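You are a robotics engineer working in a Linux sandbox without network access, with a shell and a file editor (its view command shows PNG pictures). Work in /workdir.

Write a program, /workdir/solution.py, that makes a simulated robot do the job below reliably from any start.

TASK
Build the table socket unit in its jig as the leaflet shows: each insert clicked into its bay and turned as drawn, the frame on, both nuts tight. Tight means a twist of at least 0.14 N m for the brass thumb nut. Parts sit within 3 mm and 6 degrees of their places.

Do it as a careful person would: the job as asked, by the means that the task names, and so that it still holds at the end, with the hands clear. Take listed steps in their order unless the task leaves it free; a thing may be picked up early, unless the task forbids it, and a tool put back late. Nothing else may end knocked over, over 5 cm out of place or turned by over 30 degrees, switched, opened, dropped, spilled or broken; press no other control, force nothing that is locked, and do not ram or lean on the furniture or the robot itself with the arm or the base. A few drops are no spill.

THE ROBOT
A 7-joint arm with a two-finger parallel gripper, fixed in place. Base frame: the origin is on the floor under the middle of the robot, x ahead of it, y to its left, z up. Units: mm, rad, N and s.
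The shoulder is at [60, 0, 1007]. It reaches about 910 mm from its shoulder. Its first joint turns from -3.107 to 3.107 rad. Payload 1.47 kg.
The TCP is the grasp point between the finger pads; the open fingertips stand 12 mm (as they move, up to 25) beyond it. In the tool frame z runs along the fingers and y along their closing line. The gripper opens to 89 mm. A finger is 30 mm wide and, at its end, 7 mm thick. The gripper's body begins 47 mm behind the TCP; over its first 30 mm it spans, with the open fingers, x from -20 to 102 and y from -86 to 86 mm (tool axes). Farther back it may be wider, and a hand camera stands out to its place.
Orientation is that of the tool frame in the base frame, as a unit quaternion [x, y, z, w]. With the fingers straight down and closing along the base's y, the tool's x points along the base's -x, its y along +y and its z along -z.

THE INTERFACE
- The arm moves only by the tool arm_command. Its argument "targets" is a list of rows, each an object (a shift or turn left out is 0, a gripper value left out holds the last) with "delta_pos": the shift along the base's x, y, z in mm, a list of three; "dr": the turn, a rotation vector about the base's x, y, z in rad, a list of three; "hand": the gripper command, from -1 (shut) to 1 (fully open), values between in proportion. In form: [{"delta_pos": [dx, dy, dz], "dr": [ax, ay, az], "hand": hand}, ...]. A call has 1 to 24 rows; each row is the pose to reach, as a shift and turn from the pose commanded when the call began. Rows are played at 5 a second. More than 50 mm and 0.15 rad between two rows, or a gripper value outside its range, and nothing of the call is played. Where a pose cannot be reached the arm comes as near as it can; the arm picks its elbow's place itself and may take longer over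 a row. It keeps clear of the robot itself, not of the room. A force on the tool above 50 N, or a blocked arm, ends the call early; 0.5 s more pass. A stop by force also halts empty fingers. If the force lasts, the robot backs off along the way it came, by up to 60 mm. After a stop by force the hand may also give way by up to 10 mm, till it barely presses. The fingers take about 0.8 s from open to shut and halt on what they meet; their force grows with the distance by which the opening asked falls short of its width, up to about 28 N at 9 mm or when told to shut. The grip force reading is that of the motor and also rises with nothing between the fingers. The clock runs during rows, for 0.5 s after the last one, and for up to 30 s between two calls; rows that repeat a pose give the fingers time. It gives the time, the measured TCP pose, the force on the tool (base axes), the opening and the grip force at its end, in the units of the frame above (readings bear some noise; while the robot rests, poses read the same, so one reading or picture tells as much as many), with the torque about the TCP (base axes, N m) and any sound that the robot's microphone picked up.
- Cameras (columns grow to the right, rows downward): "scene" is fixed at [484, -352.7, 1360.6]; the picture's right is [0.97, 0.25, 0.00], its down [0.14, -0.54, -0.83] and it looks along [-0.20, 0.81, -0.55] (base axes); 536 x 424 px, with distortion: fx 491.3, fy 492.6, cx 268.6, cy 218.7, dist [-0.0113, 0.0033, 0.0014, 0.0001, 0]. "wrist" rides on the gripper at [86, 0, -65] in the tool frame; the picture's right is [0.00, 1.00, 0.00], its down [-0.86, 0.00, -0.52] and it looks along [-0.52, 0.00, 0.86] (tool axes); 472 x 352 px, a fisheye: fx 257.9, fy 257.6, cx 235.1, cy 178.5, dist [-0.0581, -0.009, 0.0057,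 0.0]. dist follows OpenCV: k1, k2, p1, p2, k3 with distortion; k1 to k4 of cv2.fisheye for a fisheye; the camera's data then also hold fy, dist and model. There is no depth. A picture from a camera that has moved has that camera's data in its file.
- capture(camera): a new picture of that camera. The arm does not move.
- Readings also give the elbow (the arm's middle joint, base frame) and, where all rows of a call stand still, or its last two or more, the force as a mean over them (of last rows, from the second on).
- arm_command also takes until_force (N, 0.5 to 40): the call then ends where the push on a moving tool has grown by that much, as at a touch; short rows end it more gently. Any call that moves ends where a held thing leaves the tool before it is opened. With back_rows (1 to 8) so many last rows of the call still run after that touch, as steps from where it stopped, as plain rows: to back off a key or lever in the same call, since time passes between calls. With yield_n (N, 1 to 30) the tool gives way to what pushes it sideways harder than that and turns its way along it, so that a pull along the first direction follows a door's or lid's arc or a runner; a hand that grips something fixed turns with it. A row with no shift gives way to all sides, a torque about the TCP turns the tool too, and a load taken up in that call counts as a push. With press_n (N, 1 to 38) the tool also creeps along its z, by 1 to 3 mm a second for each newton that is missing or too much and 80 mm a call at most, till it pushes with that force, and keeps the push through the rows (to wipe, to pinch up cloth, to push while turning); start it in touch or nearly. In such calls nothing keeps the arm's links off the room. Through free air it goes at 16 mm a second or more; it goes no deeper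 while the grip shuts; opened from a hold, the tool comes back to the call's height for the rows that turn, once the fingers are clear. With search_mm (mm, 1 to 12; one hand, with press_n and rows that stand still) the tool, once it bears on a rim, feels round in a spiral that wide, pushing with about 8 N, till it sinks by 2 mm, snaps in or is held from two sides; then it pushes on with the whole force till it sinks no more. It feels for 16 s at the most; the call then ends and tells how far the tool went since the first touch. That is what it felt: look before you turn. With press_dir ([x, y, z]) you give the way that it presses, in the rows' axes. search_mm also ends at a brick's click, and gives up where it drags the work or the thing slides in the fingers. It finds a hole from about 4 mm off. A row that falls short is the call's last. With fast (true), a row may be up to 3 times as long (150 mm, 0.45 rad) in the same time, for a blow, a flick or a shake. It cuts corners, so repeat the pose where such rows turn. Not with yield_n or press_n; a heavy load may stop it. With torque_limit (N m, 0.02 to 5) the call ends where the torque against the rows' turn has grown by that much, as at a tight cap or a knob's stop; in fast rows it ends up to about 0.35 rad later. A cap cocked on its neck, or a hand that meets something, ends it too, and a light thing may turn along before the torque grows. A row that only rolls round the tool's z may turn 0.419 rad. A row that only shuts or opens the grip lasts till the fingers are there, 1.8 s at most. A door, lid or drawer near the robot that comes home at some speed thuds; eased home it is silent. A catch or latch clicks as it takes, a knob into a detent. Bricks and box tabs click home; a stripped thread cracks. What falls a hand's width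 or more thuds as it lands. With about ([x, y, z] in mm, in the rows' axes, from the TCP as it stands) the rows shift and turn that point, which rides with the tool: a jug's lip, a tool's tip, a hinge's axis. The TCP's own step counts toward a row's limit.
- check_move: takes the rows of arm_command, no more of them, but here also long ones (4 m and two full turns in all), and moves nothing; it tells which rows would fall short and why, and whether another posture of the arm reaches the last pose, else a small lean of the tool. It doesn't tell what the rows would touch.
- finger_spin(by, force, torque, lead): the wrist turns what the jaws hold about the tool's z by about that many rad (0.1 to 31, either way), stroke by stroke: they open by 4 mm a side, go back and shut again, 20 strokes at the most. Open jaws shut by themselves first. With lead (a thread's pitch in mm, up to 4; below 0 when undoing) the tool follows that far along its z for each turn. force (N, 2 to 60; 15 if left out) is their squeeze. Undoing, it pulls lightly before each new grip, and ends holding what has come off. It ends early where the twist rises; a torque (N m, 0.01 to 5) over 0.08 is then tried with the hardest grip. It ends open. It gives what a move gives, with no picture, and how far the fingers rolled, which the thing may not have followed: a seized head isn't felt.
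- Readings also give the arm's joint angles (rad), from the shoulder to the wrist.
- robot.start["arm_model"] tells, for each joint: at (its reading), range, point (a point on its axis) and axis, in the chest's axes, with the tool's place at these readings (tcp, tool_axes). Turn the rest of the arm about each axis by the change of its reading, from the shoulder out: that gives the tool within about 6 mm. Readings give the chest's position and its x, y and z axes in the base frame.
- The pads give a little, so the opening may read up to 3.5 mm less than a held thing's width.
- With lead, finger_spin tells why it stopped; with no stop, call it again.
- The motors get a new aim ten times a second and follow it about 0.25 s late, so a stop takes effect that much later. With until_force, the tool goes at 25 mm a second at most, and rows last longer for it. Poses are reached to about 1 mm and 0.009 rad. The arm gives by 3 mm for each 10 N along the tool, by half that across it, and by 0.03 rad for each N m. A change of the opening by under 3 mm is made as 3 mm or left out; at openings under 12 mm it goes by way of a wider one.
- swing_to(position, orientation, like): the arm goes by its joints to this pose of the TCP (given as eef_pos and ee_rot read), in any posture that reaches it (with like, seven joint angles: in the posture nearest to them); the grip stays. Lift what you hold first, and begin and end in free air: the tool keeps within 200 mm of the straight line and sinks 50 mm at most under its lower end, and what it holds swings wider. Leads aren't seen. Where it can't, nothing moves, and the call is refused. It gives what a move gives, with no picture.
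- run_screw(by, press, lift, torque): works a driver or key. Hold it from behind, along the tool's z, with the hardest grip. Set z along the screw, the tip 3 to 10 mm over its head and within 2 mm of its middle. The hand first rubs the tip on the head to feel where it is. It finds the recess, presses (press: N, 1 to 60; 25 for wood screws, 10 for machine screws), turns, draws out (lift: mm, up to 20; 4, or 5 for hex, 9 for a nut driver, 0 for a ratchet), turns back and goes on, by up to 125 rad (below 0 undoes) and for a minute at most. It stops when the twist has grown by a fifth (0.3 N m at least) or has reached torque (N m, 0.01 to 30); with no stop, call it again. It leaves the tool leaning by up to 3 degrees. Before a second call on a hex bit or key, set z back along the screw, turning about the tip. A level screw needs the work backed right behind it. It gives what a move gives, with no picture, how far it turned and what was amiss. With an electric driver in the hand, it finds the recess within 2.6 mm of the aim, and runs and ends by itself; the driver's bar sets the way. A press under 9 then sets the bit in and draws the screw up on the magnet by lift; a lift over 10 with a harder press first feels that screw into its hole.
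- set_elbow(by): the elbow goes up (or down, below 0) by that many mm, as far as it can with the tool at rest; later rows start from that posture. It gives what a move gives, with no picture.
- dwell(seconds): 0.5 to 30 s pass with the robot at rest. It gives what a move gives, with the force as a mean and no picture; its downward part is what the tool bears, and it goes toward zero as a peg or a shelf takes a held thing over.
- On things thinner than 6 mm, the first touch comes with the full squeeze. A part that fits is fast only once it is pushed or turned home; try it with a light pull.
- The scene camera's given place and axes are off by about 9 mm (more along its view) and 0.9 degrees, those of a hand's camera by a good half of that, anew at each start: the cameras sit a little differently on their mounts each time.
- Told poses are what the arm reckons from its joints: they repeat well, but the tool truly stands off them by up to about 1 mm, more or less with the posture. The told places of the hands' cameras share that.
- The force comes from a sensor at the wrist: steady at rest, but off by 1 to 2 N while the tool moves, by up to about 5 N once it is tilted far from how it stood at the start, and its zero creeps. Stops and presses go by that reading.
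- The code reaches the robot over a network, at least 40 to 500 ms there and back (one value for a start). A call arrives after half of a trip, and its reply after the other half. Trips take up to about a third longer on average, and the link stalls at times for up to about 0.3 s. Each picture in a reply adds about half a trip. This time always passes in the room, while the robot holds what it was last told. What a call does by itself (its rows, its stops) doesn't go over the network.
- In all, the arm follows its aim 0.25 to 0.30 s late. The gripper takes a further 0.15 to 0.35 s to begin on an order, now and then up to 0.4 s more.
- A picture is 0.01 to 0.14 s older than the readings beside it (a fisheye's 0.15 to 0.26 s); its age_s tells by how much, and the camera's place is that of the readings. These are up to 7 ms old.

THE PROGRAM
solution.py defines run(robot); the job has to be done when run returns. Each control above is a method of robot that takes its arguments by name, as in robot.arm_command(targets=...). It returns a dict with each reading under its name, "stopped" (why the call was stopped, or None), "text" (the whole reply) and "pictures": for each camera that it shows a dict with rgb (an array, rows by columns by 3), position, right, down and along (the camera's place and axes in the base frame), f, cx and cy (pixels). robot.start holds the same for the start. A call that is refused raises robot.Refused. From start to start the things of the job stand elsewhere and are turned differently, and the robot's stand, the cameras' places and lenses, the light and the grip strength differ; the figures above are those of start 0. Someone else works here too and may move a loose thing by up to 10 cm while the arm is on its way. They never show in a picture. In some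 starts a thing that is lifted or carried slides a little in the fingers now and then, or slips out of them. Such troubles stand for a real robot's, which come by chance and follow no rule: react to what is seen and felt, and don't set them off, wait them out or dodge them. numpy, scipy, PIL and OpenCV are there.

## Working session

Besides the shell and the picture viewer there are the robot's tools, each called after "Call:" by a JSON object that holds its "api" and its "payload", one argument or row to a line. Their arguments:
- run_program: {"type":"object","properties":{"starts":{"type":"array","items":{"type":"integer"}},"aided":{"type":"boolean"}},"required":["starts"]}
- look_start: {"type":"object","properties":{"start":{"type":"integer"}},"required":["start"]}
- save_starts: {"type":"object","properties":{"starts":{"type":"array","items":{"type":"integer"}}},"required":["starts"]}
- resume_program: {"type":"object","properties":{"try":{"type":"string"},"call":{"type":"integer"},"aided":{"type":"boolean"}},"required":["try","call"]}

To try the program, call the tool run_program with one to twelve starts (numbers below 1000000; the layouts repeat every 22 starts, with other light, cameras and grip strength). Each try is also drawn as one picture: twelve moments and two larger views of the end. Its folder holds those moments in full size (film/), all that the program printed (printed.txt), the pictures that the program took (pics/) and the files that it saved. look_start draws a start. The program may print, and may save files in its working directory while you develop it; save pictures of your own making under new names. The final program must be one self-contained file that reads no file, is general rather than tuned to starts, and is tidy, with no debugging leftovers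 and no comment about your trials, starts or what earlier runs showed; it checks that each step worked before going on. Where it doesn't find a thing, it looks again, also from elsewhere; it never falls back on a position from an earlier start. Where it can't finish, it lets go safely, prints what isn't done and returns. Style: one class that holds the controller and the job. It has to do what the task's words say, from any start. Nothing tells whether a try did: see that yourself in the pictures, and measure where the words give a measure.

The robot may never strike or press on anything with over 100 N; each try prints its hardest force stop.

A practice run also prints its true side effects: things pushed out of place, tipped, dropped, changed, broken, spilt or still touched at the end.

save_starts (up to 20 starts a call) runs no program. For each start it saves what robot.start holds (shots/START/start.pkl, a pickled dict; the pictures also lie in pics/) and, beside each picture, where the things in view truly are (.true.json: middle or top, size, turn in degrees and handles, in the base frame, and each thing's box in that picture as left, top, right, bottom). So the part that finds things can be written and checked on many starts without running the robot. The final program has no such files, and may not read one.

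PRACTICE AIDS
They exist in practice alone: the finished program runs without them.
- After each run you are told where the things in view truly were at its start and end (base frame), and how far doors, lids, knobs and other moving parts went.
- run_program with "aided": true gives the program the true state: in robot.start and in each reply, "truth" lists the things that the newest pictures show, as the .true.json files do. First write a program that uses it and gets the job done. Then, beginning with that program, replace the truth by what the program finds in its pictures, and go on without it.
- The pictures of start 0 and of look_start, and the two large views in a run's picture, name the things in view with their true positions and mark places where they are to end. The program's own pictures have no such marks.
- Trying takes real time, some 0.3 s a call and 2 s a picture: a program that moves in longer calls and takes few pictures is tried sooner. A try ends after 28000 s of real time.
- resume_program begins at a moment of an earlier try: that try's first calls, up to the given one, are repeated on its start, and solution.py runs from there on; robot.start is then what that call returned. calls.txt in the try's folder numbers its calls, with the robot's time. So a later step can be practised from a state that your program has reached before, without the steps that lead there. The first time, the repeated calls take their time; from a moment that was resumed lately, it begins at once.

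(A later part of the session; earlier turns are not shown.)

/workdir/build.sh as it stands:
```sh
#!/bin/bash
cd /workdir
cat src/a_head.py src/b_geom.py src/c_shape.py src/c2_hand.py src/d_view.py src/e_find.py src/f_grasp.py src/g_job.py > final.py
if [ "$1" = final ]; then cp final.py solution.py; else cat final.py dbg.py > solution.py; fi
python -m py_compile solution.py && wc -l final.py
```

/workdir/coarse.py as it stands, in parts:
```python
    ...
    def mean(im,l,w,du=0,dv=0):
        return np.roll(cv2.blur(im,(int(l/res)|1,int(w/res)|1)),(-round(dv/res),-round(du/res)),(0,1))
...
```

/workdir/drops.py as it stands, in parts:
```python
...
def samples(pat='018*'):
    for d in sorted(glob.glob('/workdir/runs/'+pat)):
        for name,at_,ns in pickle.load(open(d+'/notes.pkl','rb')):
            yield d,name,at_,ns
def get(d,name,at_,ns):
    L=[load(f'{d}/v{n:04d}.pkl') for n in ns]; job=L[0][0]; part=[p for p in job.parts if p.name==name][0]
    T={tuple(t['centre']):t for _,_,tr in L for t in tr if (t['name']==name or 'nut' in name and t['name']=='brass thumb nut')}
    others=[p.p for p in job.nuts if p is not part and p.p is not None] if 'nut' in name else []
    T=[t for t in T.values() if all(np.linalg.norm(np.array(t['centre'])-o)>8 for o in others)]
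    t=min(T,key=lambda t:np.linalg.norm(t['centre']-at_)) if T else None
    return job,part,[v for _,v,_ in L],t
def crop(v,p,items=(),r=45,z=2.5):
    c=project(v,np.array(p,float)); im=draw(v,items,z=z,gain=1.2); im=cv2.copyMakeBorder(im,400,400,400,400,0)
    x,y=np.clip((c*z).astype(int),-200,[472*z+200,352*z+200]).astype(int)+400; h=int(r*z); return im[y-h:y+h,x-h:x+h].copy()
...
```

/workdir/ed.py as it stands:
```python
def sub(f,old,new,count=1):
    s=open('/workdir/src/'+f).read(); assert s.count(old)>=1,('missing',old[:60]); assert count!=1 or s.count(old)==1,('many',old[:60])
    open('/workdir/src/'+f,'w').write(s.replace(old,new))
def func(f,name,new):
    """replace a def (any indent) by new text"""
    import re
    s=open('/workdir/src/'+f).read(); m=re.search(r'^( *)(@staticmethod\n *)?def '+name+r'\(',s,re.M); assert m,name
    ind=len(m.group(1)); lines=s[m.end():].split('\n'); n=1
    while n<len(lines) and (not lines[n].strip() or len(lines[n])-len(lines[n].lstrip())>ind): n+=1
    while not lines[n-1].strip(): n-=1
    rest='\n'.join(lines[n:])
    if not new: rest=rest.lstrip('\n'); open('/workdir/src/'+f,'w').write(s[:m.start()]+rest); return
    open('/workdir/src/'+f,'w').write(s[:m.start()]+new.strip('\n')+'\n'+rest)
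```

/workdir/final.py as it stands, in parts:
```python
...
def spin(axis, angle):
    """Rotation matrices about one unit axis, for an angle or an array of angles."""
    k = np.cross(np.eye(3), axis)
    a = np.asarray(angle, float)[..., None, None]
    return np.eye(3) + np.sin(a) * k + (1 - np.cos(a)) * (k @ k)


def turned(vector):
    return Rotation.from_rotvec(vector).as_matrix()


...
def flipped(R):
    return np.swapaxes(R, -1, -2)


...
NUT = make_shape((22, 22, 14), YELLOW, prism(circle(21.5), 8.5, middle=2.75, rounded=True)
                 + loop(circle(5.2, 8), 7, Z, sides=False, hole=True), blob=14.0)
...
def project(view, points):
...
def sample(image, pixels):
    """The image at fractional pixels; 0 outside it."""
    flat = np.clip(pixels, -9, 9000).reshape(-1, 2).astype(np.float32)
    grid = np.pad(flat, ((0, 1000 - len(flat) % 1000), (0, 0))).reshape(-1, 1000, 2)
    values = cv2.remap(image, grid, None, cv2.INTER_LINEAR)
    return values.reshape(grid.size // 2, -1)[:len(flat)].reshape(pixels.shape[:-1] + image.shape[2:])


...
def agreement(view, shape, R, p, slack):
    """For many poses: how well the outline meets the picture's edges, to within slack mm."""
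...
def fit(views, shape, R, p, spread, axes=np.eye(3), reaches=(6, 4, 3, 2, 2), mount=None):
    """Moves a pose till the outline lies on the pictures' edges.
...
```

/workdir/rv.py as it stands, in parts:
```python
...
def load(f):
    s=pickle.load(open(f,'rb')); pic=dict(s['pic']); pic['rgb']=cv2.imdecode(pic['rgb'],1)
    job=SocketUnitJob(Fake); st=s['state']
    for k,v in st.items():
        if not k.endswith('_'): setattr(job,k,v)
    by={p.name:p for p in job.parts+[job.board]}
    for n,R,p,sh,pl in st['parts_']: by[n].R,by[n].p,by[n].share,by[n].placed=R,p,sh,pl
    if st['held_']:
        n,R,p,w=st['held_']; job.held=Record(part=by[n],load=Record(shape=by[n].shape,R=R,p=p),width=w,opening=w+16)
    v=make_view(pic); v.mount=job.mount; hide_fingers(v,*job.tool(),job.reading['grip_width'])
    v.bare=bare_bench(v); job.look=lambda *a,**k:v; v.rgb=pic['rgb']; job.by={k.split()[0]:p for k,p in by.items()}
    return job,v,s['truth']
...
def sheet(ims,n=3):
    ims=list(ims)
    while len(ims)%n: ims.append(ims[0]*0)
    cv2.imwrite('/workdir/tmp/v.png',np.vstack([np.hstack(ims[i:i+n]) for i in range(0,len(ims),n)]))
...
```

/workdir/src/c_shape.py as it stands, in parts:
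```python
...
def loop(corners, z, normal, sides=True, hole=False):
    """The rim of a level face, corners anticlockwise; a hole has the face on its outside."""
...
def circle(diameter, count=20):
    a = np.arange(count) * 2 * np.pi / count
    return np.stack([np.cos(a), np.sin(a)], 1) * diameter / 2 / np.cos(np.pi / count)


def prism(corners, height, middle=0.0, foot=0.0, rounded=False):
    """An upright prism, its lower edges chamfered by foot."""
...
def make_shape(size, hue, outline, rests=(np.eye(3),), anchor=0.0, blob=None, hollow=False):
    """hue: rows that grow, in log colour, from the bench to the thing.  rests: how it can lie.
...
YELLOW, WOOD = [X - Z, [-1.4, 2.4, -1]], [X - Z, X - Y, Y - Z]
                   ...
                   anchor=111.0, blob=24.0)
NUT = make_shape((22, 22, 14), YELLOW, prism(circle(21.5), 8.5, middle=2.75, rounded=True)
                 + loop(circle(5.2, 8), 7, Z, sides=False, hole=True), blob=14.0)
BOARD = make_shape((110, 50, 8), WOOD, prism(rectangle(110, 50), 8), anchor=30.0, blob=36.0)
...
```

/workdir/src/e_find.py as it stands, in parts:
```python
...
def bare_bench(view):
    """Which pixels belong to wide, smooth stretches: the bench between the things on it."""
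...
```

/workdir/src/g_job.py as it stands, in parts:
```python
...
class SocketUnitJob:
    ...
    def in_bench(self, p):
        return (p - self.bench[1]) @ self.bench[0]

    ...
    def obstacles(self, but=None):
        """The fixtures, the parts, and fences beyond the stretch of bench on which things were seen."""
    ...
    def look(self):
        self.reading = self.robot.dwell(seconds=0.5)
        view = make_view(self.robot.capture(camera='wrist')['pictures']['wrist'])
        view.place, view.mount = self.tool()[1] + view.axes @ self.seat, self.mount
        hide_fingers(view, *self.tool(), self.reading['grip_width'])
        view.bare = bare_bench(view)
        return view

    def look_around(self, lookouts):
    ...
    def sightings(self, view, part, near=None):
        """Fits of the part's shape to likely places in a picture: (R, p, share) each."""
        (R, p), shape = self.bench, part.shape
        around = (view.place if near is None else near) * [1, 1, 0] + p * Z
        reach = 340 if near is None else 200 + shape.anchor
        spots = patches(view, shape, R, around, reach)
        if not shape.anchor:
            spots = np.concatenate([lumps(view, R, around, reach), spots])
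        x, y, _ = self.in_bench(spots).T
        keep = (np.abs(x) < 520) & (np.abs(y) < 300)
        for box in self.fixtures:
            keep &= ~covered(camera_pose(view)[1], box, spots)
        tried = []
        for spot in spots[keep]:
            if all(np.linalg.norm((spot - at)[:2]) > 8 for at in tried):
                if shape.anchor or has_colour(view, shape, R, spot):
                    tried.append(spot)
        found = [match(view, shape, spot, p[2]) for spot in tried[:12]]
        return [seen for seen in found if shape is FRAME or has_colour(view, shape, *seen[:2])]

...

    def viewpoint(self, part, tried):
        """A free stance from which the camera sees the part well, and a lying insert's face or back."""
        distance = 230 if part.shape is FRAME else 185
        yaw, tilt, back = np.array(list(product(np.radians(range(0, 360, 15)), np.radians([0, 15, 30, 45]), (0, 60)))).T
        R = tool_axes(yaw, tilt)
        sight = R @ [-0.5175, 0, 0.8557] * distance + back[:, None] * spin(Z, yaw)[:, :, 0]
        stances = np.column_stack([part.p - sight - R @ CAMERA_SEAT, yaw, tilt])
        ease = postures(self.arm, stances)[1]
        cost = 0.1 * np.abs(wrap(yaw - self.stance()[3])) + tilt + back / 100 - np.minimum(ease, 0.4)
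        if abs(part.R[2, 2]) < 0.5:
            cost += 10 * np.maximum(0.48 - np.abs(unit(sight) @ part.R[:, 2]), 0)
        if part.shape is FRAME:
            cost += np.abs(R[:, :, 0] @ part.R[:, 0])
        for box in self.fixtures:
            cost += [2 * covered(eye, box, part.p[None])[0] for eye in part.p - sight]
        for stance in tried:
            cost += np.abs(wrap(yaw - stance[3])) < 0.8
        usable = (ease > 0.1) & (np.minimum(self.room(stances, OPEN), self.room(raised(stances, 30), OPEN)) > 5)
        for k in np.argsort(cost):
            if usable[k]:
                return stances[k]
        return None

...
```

View /workdir/tmp/v.png

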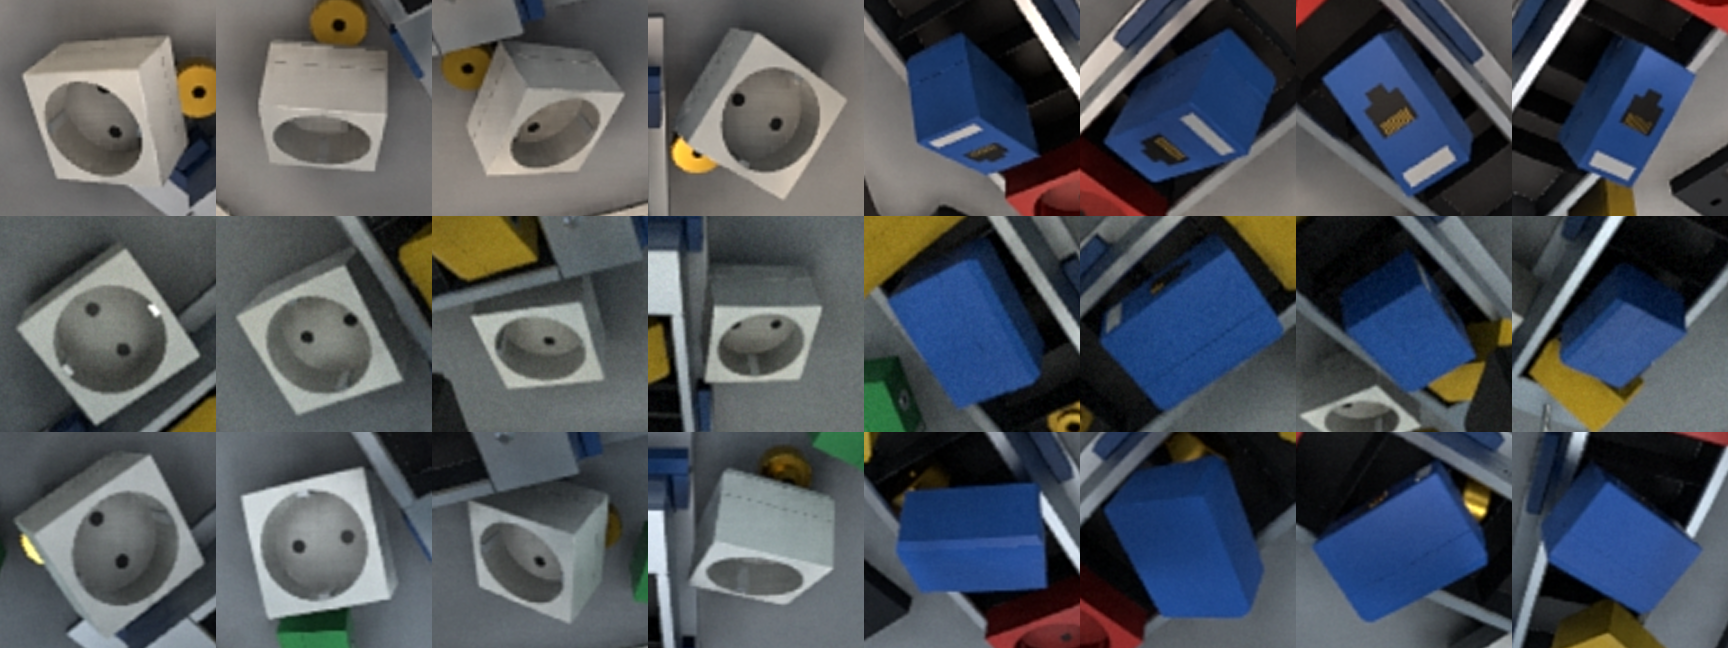

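```bash
cd /workdir && cat > tmp/e3.py <<'E'
import sys; sys.path.insert(0,'/workdir')
from ed import *
F='e_find.py'
func(F,'has_colour','''
def tints(view, points):
    """The picture's log colours at the points, against those of the bench."""
    return np.log((sample(view.tone, project(view, points)) + 1) / view.plain)


def in_hue(shape, tint):
    """Which tints have the thing's hue, or for a grey thing none."""
    return np.ptp(tint, axis=-1) < 0.23 if shape.grey else (tint @ shape.hue.T).min(-1) > 0.13


def has_colour(view, shape, R, p):
    inside = np.array(list(product((-0.4, -0.2, 0, 0.2, 0.4), repeat=3))) * shape.size
    return in_hue(shape, tints(view, inside @ R.T + p)).mean() > (0.6 if shape.grey else 0.25)


def may_be(view, shape, points):
    """Which of the points could, by the picture, lie in the thing."""
    tint, pixels = tints(view, points), project(view, points)
    like = in_hue(shape, tint) & (sample(view.clear - view.bare, pixels) > 0.5)
    if shape.grey:
        like &= tint.mean(-1) > -0.4 if shape.hue.sum() > 0 else tint.mean(-1) < -0.25
    return like


def sift(views, shape, spots):
    """The pose, however it leans, that suits several pictures best, and its share of edges.

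    Random poses are set on the spots that have the thing's colour; the better ones climb on.
    """
    rng = np.random.default_rng(len(spots))
    thin = Record(outline=shape.outline[::1 + len(shape.outline) // 50], hue=shape.hue)
    skin = (thin.outline[:, 0] + 3 * thin.outline[:, 4])[::2]

    def merit(R, p, slack):
        return sum(agreement(view, thin, R, p, slack) + 0.5 * may_be(view, shape, skin @ flipped(R) + p[:, None]).mean(1)
                   for view in views)

    votes = sum(may_be(view, shape, spots).astype(int) for view in views)
    odds = 4.0 ** votes * (votes > 1) + 1e-9
    count = 40000 if shape.grey else 12000
    faces = np.array([np.eye(3), spin(X, np.pi / 2), spin(Y, np.pi / 2), spin(X, np.pi)])[:1 if shape.anchor else 4]
    lean = rng.normal(size=(count, 3)) * [1, 1, 0] * rng.uniform(0, 0.6, (count, 1))
    R = turned(lean) @ spin(Z, rng.uniform(0, 2 * np.pi, count)) @ rng.choice(faces, count)
    p = rng.choice(spots, count, p=odds / odds.sum()) - shape.anchor * R[:, :, 0]
    score = merit(R, p, 4.0)
    levers = np.hypot(np.roll(shape.size, 1), np.roll(shape.size, 2)) / 2
    for keep, step in ((300, 4), (200, 4), (120, 3), (80, 3), (50, 2), (30, 2), (20, 1.5), (12, 1), (8, 1)):
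        best = np.argsort(-score)[:keep]
        jolts = rng.normal(size=(keep, 24, 6)) * step * np.linspace(0, 1, 24)[:, None] ** 0.5
        R = R[best, None] @ turned((jolts[..., 3:] / levers).reshape(-1, 3)).reshape(keep, -1, 3, 3)
        p = p[best, None] + jolts[..., :3]
        score = merit(R.reshape(-1, 3, 3), p.reshape(-1, 3), step + 0.5).reshape(keep, -1)
        R, p, score = (a[np.arange(keep), score.argmax(1)] for a in (R, p, score))
    fits = [fit(views, shape, Rk, pk, (3, 3, 3, *(3 / levers)), Rk, (3, 2, 2)) for Rk, pk in zip(R, p)]
    return max(fits, key=lambda found: merit(found[0][None], found[1][None], 1.0)[0])
''')
sub('g_job.py',"        view.bare = bare_bench(view)\n","        view.bare = bare_bench(view)\n        view.plain = np.median(view.tone[view.bare], 0)\n")
sub('c_shape.py',"""                 + loop(circle(5.2, 8), 7, Z, sides=False, hole=True), blob=14.0)""","""                 + loop(circle(5.2, 8), 7, Z, sides=False, hole=True) + loop(circle(13, 12), -7, -Z, sides=False)
                 + loop(circle(5.8, 8), -7, -Z, sides=False, hole=True), blob=14.0)""")
sub('g_job.py',"""    def viewpoint(self""",'''    def resting_spots(self, part, around, reach):
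        """Points round a place that the part could fill: near the bench or another thing, inside none."""
        ticks = np.arange(-reach, reach + 1, 4.0)
        spots = np.stack(np.meshgrid(ticks, ticks, np.arange(6, 90, 5.0)), -1).reshape(-1, 3)
        away, spots = spots[:, 2], spots + [*around[:2], self.bench[1][2]]
        for R, middle, half in self.obstacles(part):
            away = np.minimum(away, np.linalg.norm(np.maximum(np.abs((spots - middle) @ R) - half, 0), axis=1))
        return spots[(away > 0) & (away < min(0.6 * part.shape.size.max(), 80))]

    def viewpoint(self''')
E
python tmp/e3.py && ./build.sh && sed -i 's/v.bare=bare_bench(v); /v.bare=bare_bench(v); v.plain=np.median(v.tone[v.bare],0); /' rv.py && cat > t_sift.py <<'E'
from drops import *
import sys,time
ims=[]; k=0
for i,s in enumerate(samples(sys.argv[3] if len(sys.argv)>3 else '018*')):
    if sys.argv[1]!='all' and not any(w in s[1] for w in sys.argv[1].split(',')): continue
    job,part,V,t=get(*s)
    if not t: continue
    V=V[:int(sys.argv[2])]
    c=np.array(t['centre'],float); t0=time.time()
    R,p,sh=sift(V,part.shape,job.resting_spots(part,s[2],120+part.shape.anchor))
    e=np.linalg.norm(p-c); tilt=np.degrees(np.arccos(R[2,2]))
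    print(i,s[0][-7:],s[1][:6],job.in_bench(c).round(),t['tilt'],'off',round(np.linalg.norm((c-s[2])[:2])),'| err %.1f tilt %.0f share %.2f  %.0fs'%(e,tilt,sh,time.time()-t0),'BAD' if e>4 else '',flush=True)
    if e>4: ims+=[crop(v,c,[(part.shape,R,p,(255,0,255))],r=110,z=1) for v in V]
if ims: sheet(ims,2*len(V))
E
(python t_sift.py nut,red,white,black 4 > tmp/a.txt &  python t_sift.py blue,green,yellow,frame 4 > tmp/b.txt; wait); cat tmp/a.txt tmp/b.txt
```

```text
1484 final.py
0 start10 left t [-96.  50.   7.] 0 off 28 | err 0.9 tilt 2 share 0.78  4s 
2 start10 right  [  8. 169.  11.] 150 off 136 | err 157.3 tilt 9 share 0.67  4s BAD
3 start10 white  [-122.   72.   22.] 21 off 26 | err 0.7 tilt 21 share 0.93  10s 
4 start10 black  [ 110. -105.   11.] 90 off 90 | err 0.6 tilt 89 share 0.91  9s 
8 start12 left t [-155.   70.    6.] 180 off 65 | err 4.5 tilt 1 share 0.73  4s BAD
10 start12 right  [38.  2. 25.] 180 off 43 | err 108.7 tilt 59 share 0.40  4s BAD
11 start12 white  [-72.  59.  18.] 7 off 47 | err 1.6 tilt 7 share 0.77  11s 
12 start12 black  [ 287. -104.   15.] 180 off 196 | err 318.7 tilt 75 share 0.38  10s BAD
16 _start4 left t [-94. 108.  11.] 133 off 83 | err 60.7 tilt 1 share 0.92  4s BAD
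18 _start4 right  [11. -7. 25.] 180 off 40 | err 158.4 tilt 51 share 0.73  4s BAD
19 _start4 white  [-106.   64.   15.] 0 off 21 | err 1.7 tilt 0 share 0.84  10s 
20 _start4 black  [198. -29.  10.] 90 off 86 | err 2.2 tilt 90 share 0.94  10s 
24 _start5 left t [-99.  51.   6.] 0 off 27 | err 1.0 tilt 1 share 0.78  4s 
26 _start5 right  [13. -8. 25.] 180 off 41 | err 128.6 tilt 3 share 0.72  4s BAD
27 _start5 white  [-160.   73.   15.] 0 off 50 | err 0.9 tilt 0 share 0.87  9s 
28 _start5 black  [ 116. -155.   10.] 90 off 140 | err 1.5 tilt 95 share 0.85  10s 
32 _start9 left t [-121.   74.    7.] 180 off 51 | err 3.8 tilt 6 share 0.70  4s 
34 _start9 right  [-11. -11.  30.] 90 off 48 | err 3.5 tilt 150 share 0.37  4s 
35 _start9 white  [-100.   63.   24.] 27 off 24 | err 0.6 tilt 26 share 0.81  9s 
36 _start9 black  [190. -18.  11.] 90 off 77 | err 0.8 tilt 91 share 0.86  9s 
1 start10 yellow [-79. -55.  22.] 90 off 30 | err 0.4 tilt 90 share 0.71  5s 
5 start10 blue n [ 5. -7. 50.] 28 off 25 | err 1.4 tilt 28 share 0.68  5s 
6 start10 green  [ 75. -65.  16.] 0 off 64 | err 0.6 tilt 0 share 0.74  4s 
7 start10 face f [-77.  31.  33.] 30 off 14 | err 0.6 tilt 29 share 0.75  10s 
9 start12 yellow [-73.  -5.  40.] 90 off 32 | err 2.0 tilt 89 share 0.65  4s 
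13 start12 blue n [-27.   1.  45.] 90 off 43 | err 1.3 tilt 90 share 0.75  4s 
14 start12 green  [ 104. -117.   10.] 90 off 111 | err 1.8 tilt 90 share 0.91  4s 
15 start12 face f [-48.  69.  36.] 14 off 35 | err 1.8 tilt 14 share 0.80  11s 
17 _start4 yellow [-65.  -4.  43.] 36 off 38 | err 1.7 tilt 36 share 0.63  5s 
21 _start4 blue n [-46.   4.  47.] 89 off 60 | err 1.5 tilt 95 share 0.71  5s 
22 _start4 green  [  33. -114.   17.] 90 off 64 | err 2.2 tilt 90 share 0.75  5s 
23 _start4 face f [-66.  18.  52.] 33 off 20 | err 2.1 tilt 33 share 0.75  11s 
25 _start5 yellow [-72. -10.  41.] 90 off 28 | err 0.9 tilt 89 share 0.66  5s 
29 _start5 blue n [15. 93. 10.] 90 off 76 | err 1.3 tilt 91 share 0.91  5s 
30 _start5 green  [  18. -105.   17.] 82 off 51 | err 0.8 tilt 82 share 0.83  4s 
31 _start5 face f [-77.  29.  42.] 33 off 15 | err 1.1 tilt 33 share 0.75  11s 
33 _start9 yellow [-64. -17.  49.] 96 off 32 | err 1.0 tilt 94 share 0.77  5s 
37 _start9 blue n [ 5.  2. 51.] 109 off 17 | err 1.2 tilt 112 share 0.67  5s 
38 _start9 green  [  13. -177.   11.] 90 off 123 | err 0.8 tilt 90 share 0.89  4s 
39 _start9 face f [-76.  18.  56.] 23 off 23 | err 0.7 tilt 23 share 0.77  11s 
```

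```bash
cd /workdir && cat > t_nut3.py <<'E'
from drops import *
S=list(samples()); ims=[]
for i in (8,32,0,24,16):
    job,part,V,t=get(*S[i]); c=np.array(t['centre'],float)
    for R0,dz in ((np.eye(3),0),(spin(X,np.pi),0)):
        if t['tilt']==180 and R0[2,2]>0: dz=-4.5
        if t['tilt']==0 and R0[2,2]<0: dz=4.5
        R,p,sh=fit(V,NUT,R0,c+dz*Z,(2,2,2,.02,.02,.01),reaches=(3,2,2))
        print(i,t['tilt'],R0[2,2],(p-c).round(1),job.in_bench(p)[2].round(1),round(sh,2),[round(float(agreement(v,NUT,R[None],p[None],1.)[0]),2) for v in V])
        if i in(8,32,0): ims+=[crop(v,c,[(NUT,R,p,(255,0,255))],r=22,z=5) for v in V]
sheet(ims,8)
E
python t_nut3.py
```

```text
8 180 1.0 [-1.9  0.9 -4.1] 2.1 0.76 [0.67, 0.93, 0.78, 0.49]
8 180 -1.0 [-2.   0.9  1. ] 7.1 0.84 [0.83, 0.77, 0.79, 0.62]
32 180 1.0 [ 0.4 -0.2 -4.1] 2.6 0.69 [0.85, 0.81, 0.62, 0.56]
32 180 -1.0 [ 0.4 -0.2  0.9] 7.6 0.78 [0.79, 0.72, 0.69, 0.79]
0 0 1.0 [-0.4  0.2 -0.6] 6.6 0.77 [0.88, 0.91, 0.9, 0.58]
0 0 -1.0 [-0.4  0.2  4.8] 12.0 0.44 [0.63, 0.62, 0.38, 0.12]
24 0 1.0 [0.  0.7 0.5] 6.6 0.78 [0.86, 0.9, 0.89, 0.74]
24 0 -1.0 [0.1 0.6 5.8] 11.9 0.48 [0.62, 0.58, 0.4, 0.27]
16 133 1.0 [ 2.1  1.  -2.5] 8.3 0.67 [0.6, 0.6, 0.55, 0.69]
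16 133 -1.0 [1.9 1.2 1.6] 12.3 0.48 [0.5, 0.44, 0.41, 0.5]
```

View /workdir/tmp/v.png

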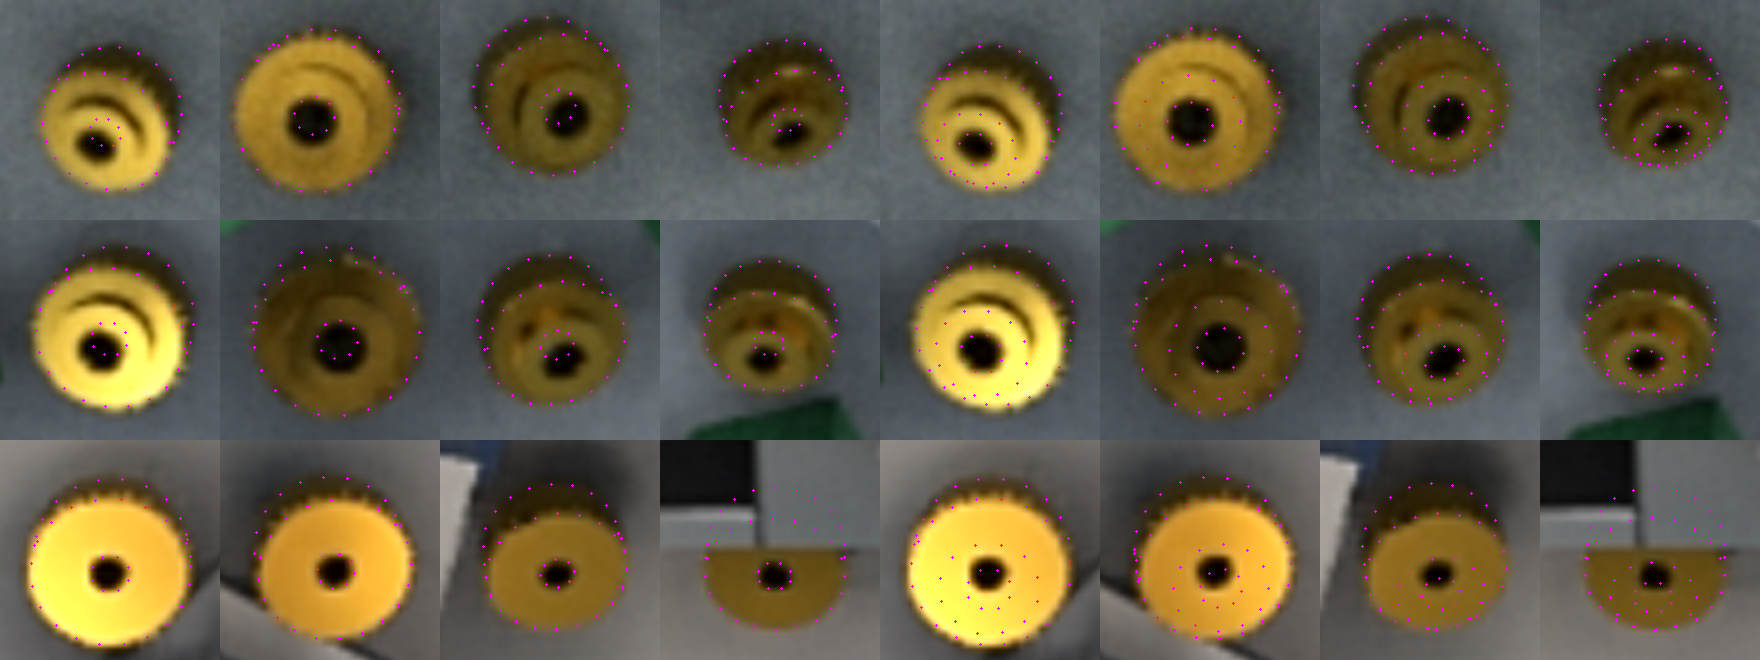

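```bash
cd /workdir && cat > tmp/e4.py <<'E'
import sys; sys.path.insert(0,'/workdir')
from ed import *
F='e_find.py'
s=open('/workdir/src/c_shape.py').read()
a=s.index('NUT = make_shape'); b=s.index('BOARD = ')
s=s[:a]+'''NUT_HEAD = 2.75                 # middle of the knurled head over the nut's own; the collar is under it
NUT = make_shape((22, 22, 14), YELLOW, prism(circle(21.5), 8.5, middle=NUT_HEAD, rounded=True)
                 + loop(circle(5.2, 15), 7, Z, sides=False, hole=True) + loop(circle(12.8, 9), -7, -Z, sides=False)
                 + loop(circle(6.2, 15), -7, -Z, sides=False, hole=True),
                 spin(X, np.radians([0, 180, 90, -90])), blob=14.0)
'''+s[b:]
open('/workdir/src/c_shape.py','w').write(s)
sub(F,"""    fits = [fit(views, shape, Rk, pk, (3, 3, 3, *(3 / levers)), Rk, (3, 2, 2)) for Rk, pk in zip(R, p)]
    return max(fits, key=lambda found: merit(found[0][None], found[1][None], 1.0)[0])
""","""    R, p = np.concatenate([R, R @ faces[-1]]), np.concatenate([p, p + 2 * NUT_HEAD * (shape is NUT) * R[:, :, 2]])
    fits = [fit(views, shape, Rk, pk, (3, 3, 3, *(3 / levers)), Rk, (3, 2, 2)) for Rk, pk in zip(R, p)]
    return max(fits, key=lambda found: merit(found[0][None], found[1][None], 1.0)[0] / len(views) + found[2])
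""")
sub(F,"(12, 1), (8, 1)","(12, 1), (6, 1)")
E
python tmp/e4.py && ./build.sh && python t_nut3.py && python t_sift.py nut 4
```

```text
1487 final.py
8 180 1.0 [-2.   0.8 -4. ] 2.1 0.68 [0.57, 0.94, 0.76, 0.33]
8 180 -1.0 [-1.9  0.9  0.8] 7.0 0.88 [0.85, 0.84, 0.83, 0.7]
32 180 1.0 [ 0.3 -0.2 -4. ] 2.7 0.63 [0.87, 0.81, 0.49, 0.39]
32 180 -1.0 [ 0.5 -0.1  0.8] 7.5 0.82 [0.82, 0.79, 0.76, 0.82]
0 0 1.0 [-0.4  0.2 -0.6] 6.6 0.81 [0.9, 0.92, 0.91, 0.64]
0 0 -1.0 [-0.3  0.1  4.6] 11.8 0.43 [0.6, 0.61, 0.38, 0.11]
24 0 1.0 [0.  0.7 0.6] 6.7 0.83 [0.88, 0.92, 0.9, 0.78]
24 0 -1.0 [0.1 0.6 5.6] 11.7 0.46 [0.61, 0.57, 0.39, 0.27]
16 133 1.0 [ 2.1  1.  -2.6] 8.2 0.59 [0.49, 0.53, 0.43, 0.65]
16 133 -1.0 [1.6 1.3 0.2] 10.9 0.34 [0.48, 0.37, 0.34, 0.34]
0 start10 left t [-96.  50.   7.] 0 off 28 | err 0.9 tilt 2 share 0.83  4s 
2 start10 right  [  8. 169.  11.] 150 off 136 | err 157.5 tilt 2 share 0.78  4s BAD
8 start12 left t [-155.   70.    6.] 180 off 65 | err 2.3 tilt 179 share 0.87  4s 
10 start12 right  [38.  2. 25.] 180 off 43 | err 104.1 tilt 50 share 0.34  4s BAD
16 _start4 left t [-94. 108.  11.] 133 off 83 | err 60.8 tilt 1 share 0.92  4s BAD
18 _start4 right  [11. -7. 25.] 180 off 40 | err 155.2 tilt 135 share 0.83  4s BAD
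24 _start5 left t [-99.  51.   6.] 0 off 27 | err 91.2 tilt 1 share 0.94  4s BAD
26 _start5 right  [13. -8. 25.] 180 off 41 | err 128.3 tilt 2 share 0.78  4s BAD
32 _start9 left t [-121.   74.    7.] 180 off 51 | err 1.0 tilt 179 share 0.81  5s 
34 _start9 right  [-11. -11.  30.] 90 off 48 | err 4.1 tilt 106 share 0.44  4s BAD
```

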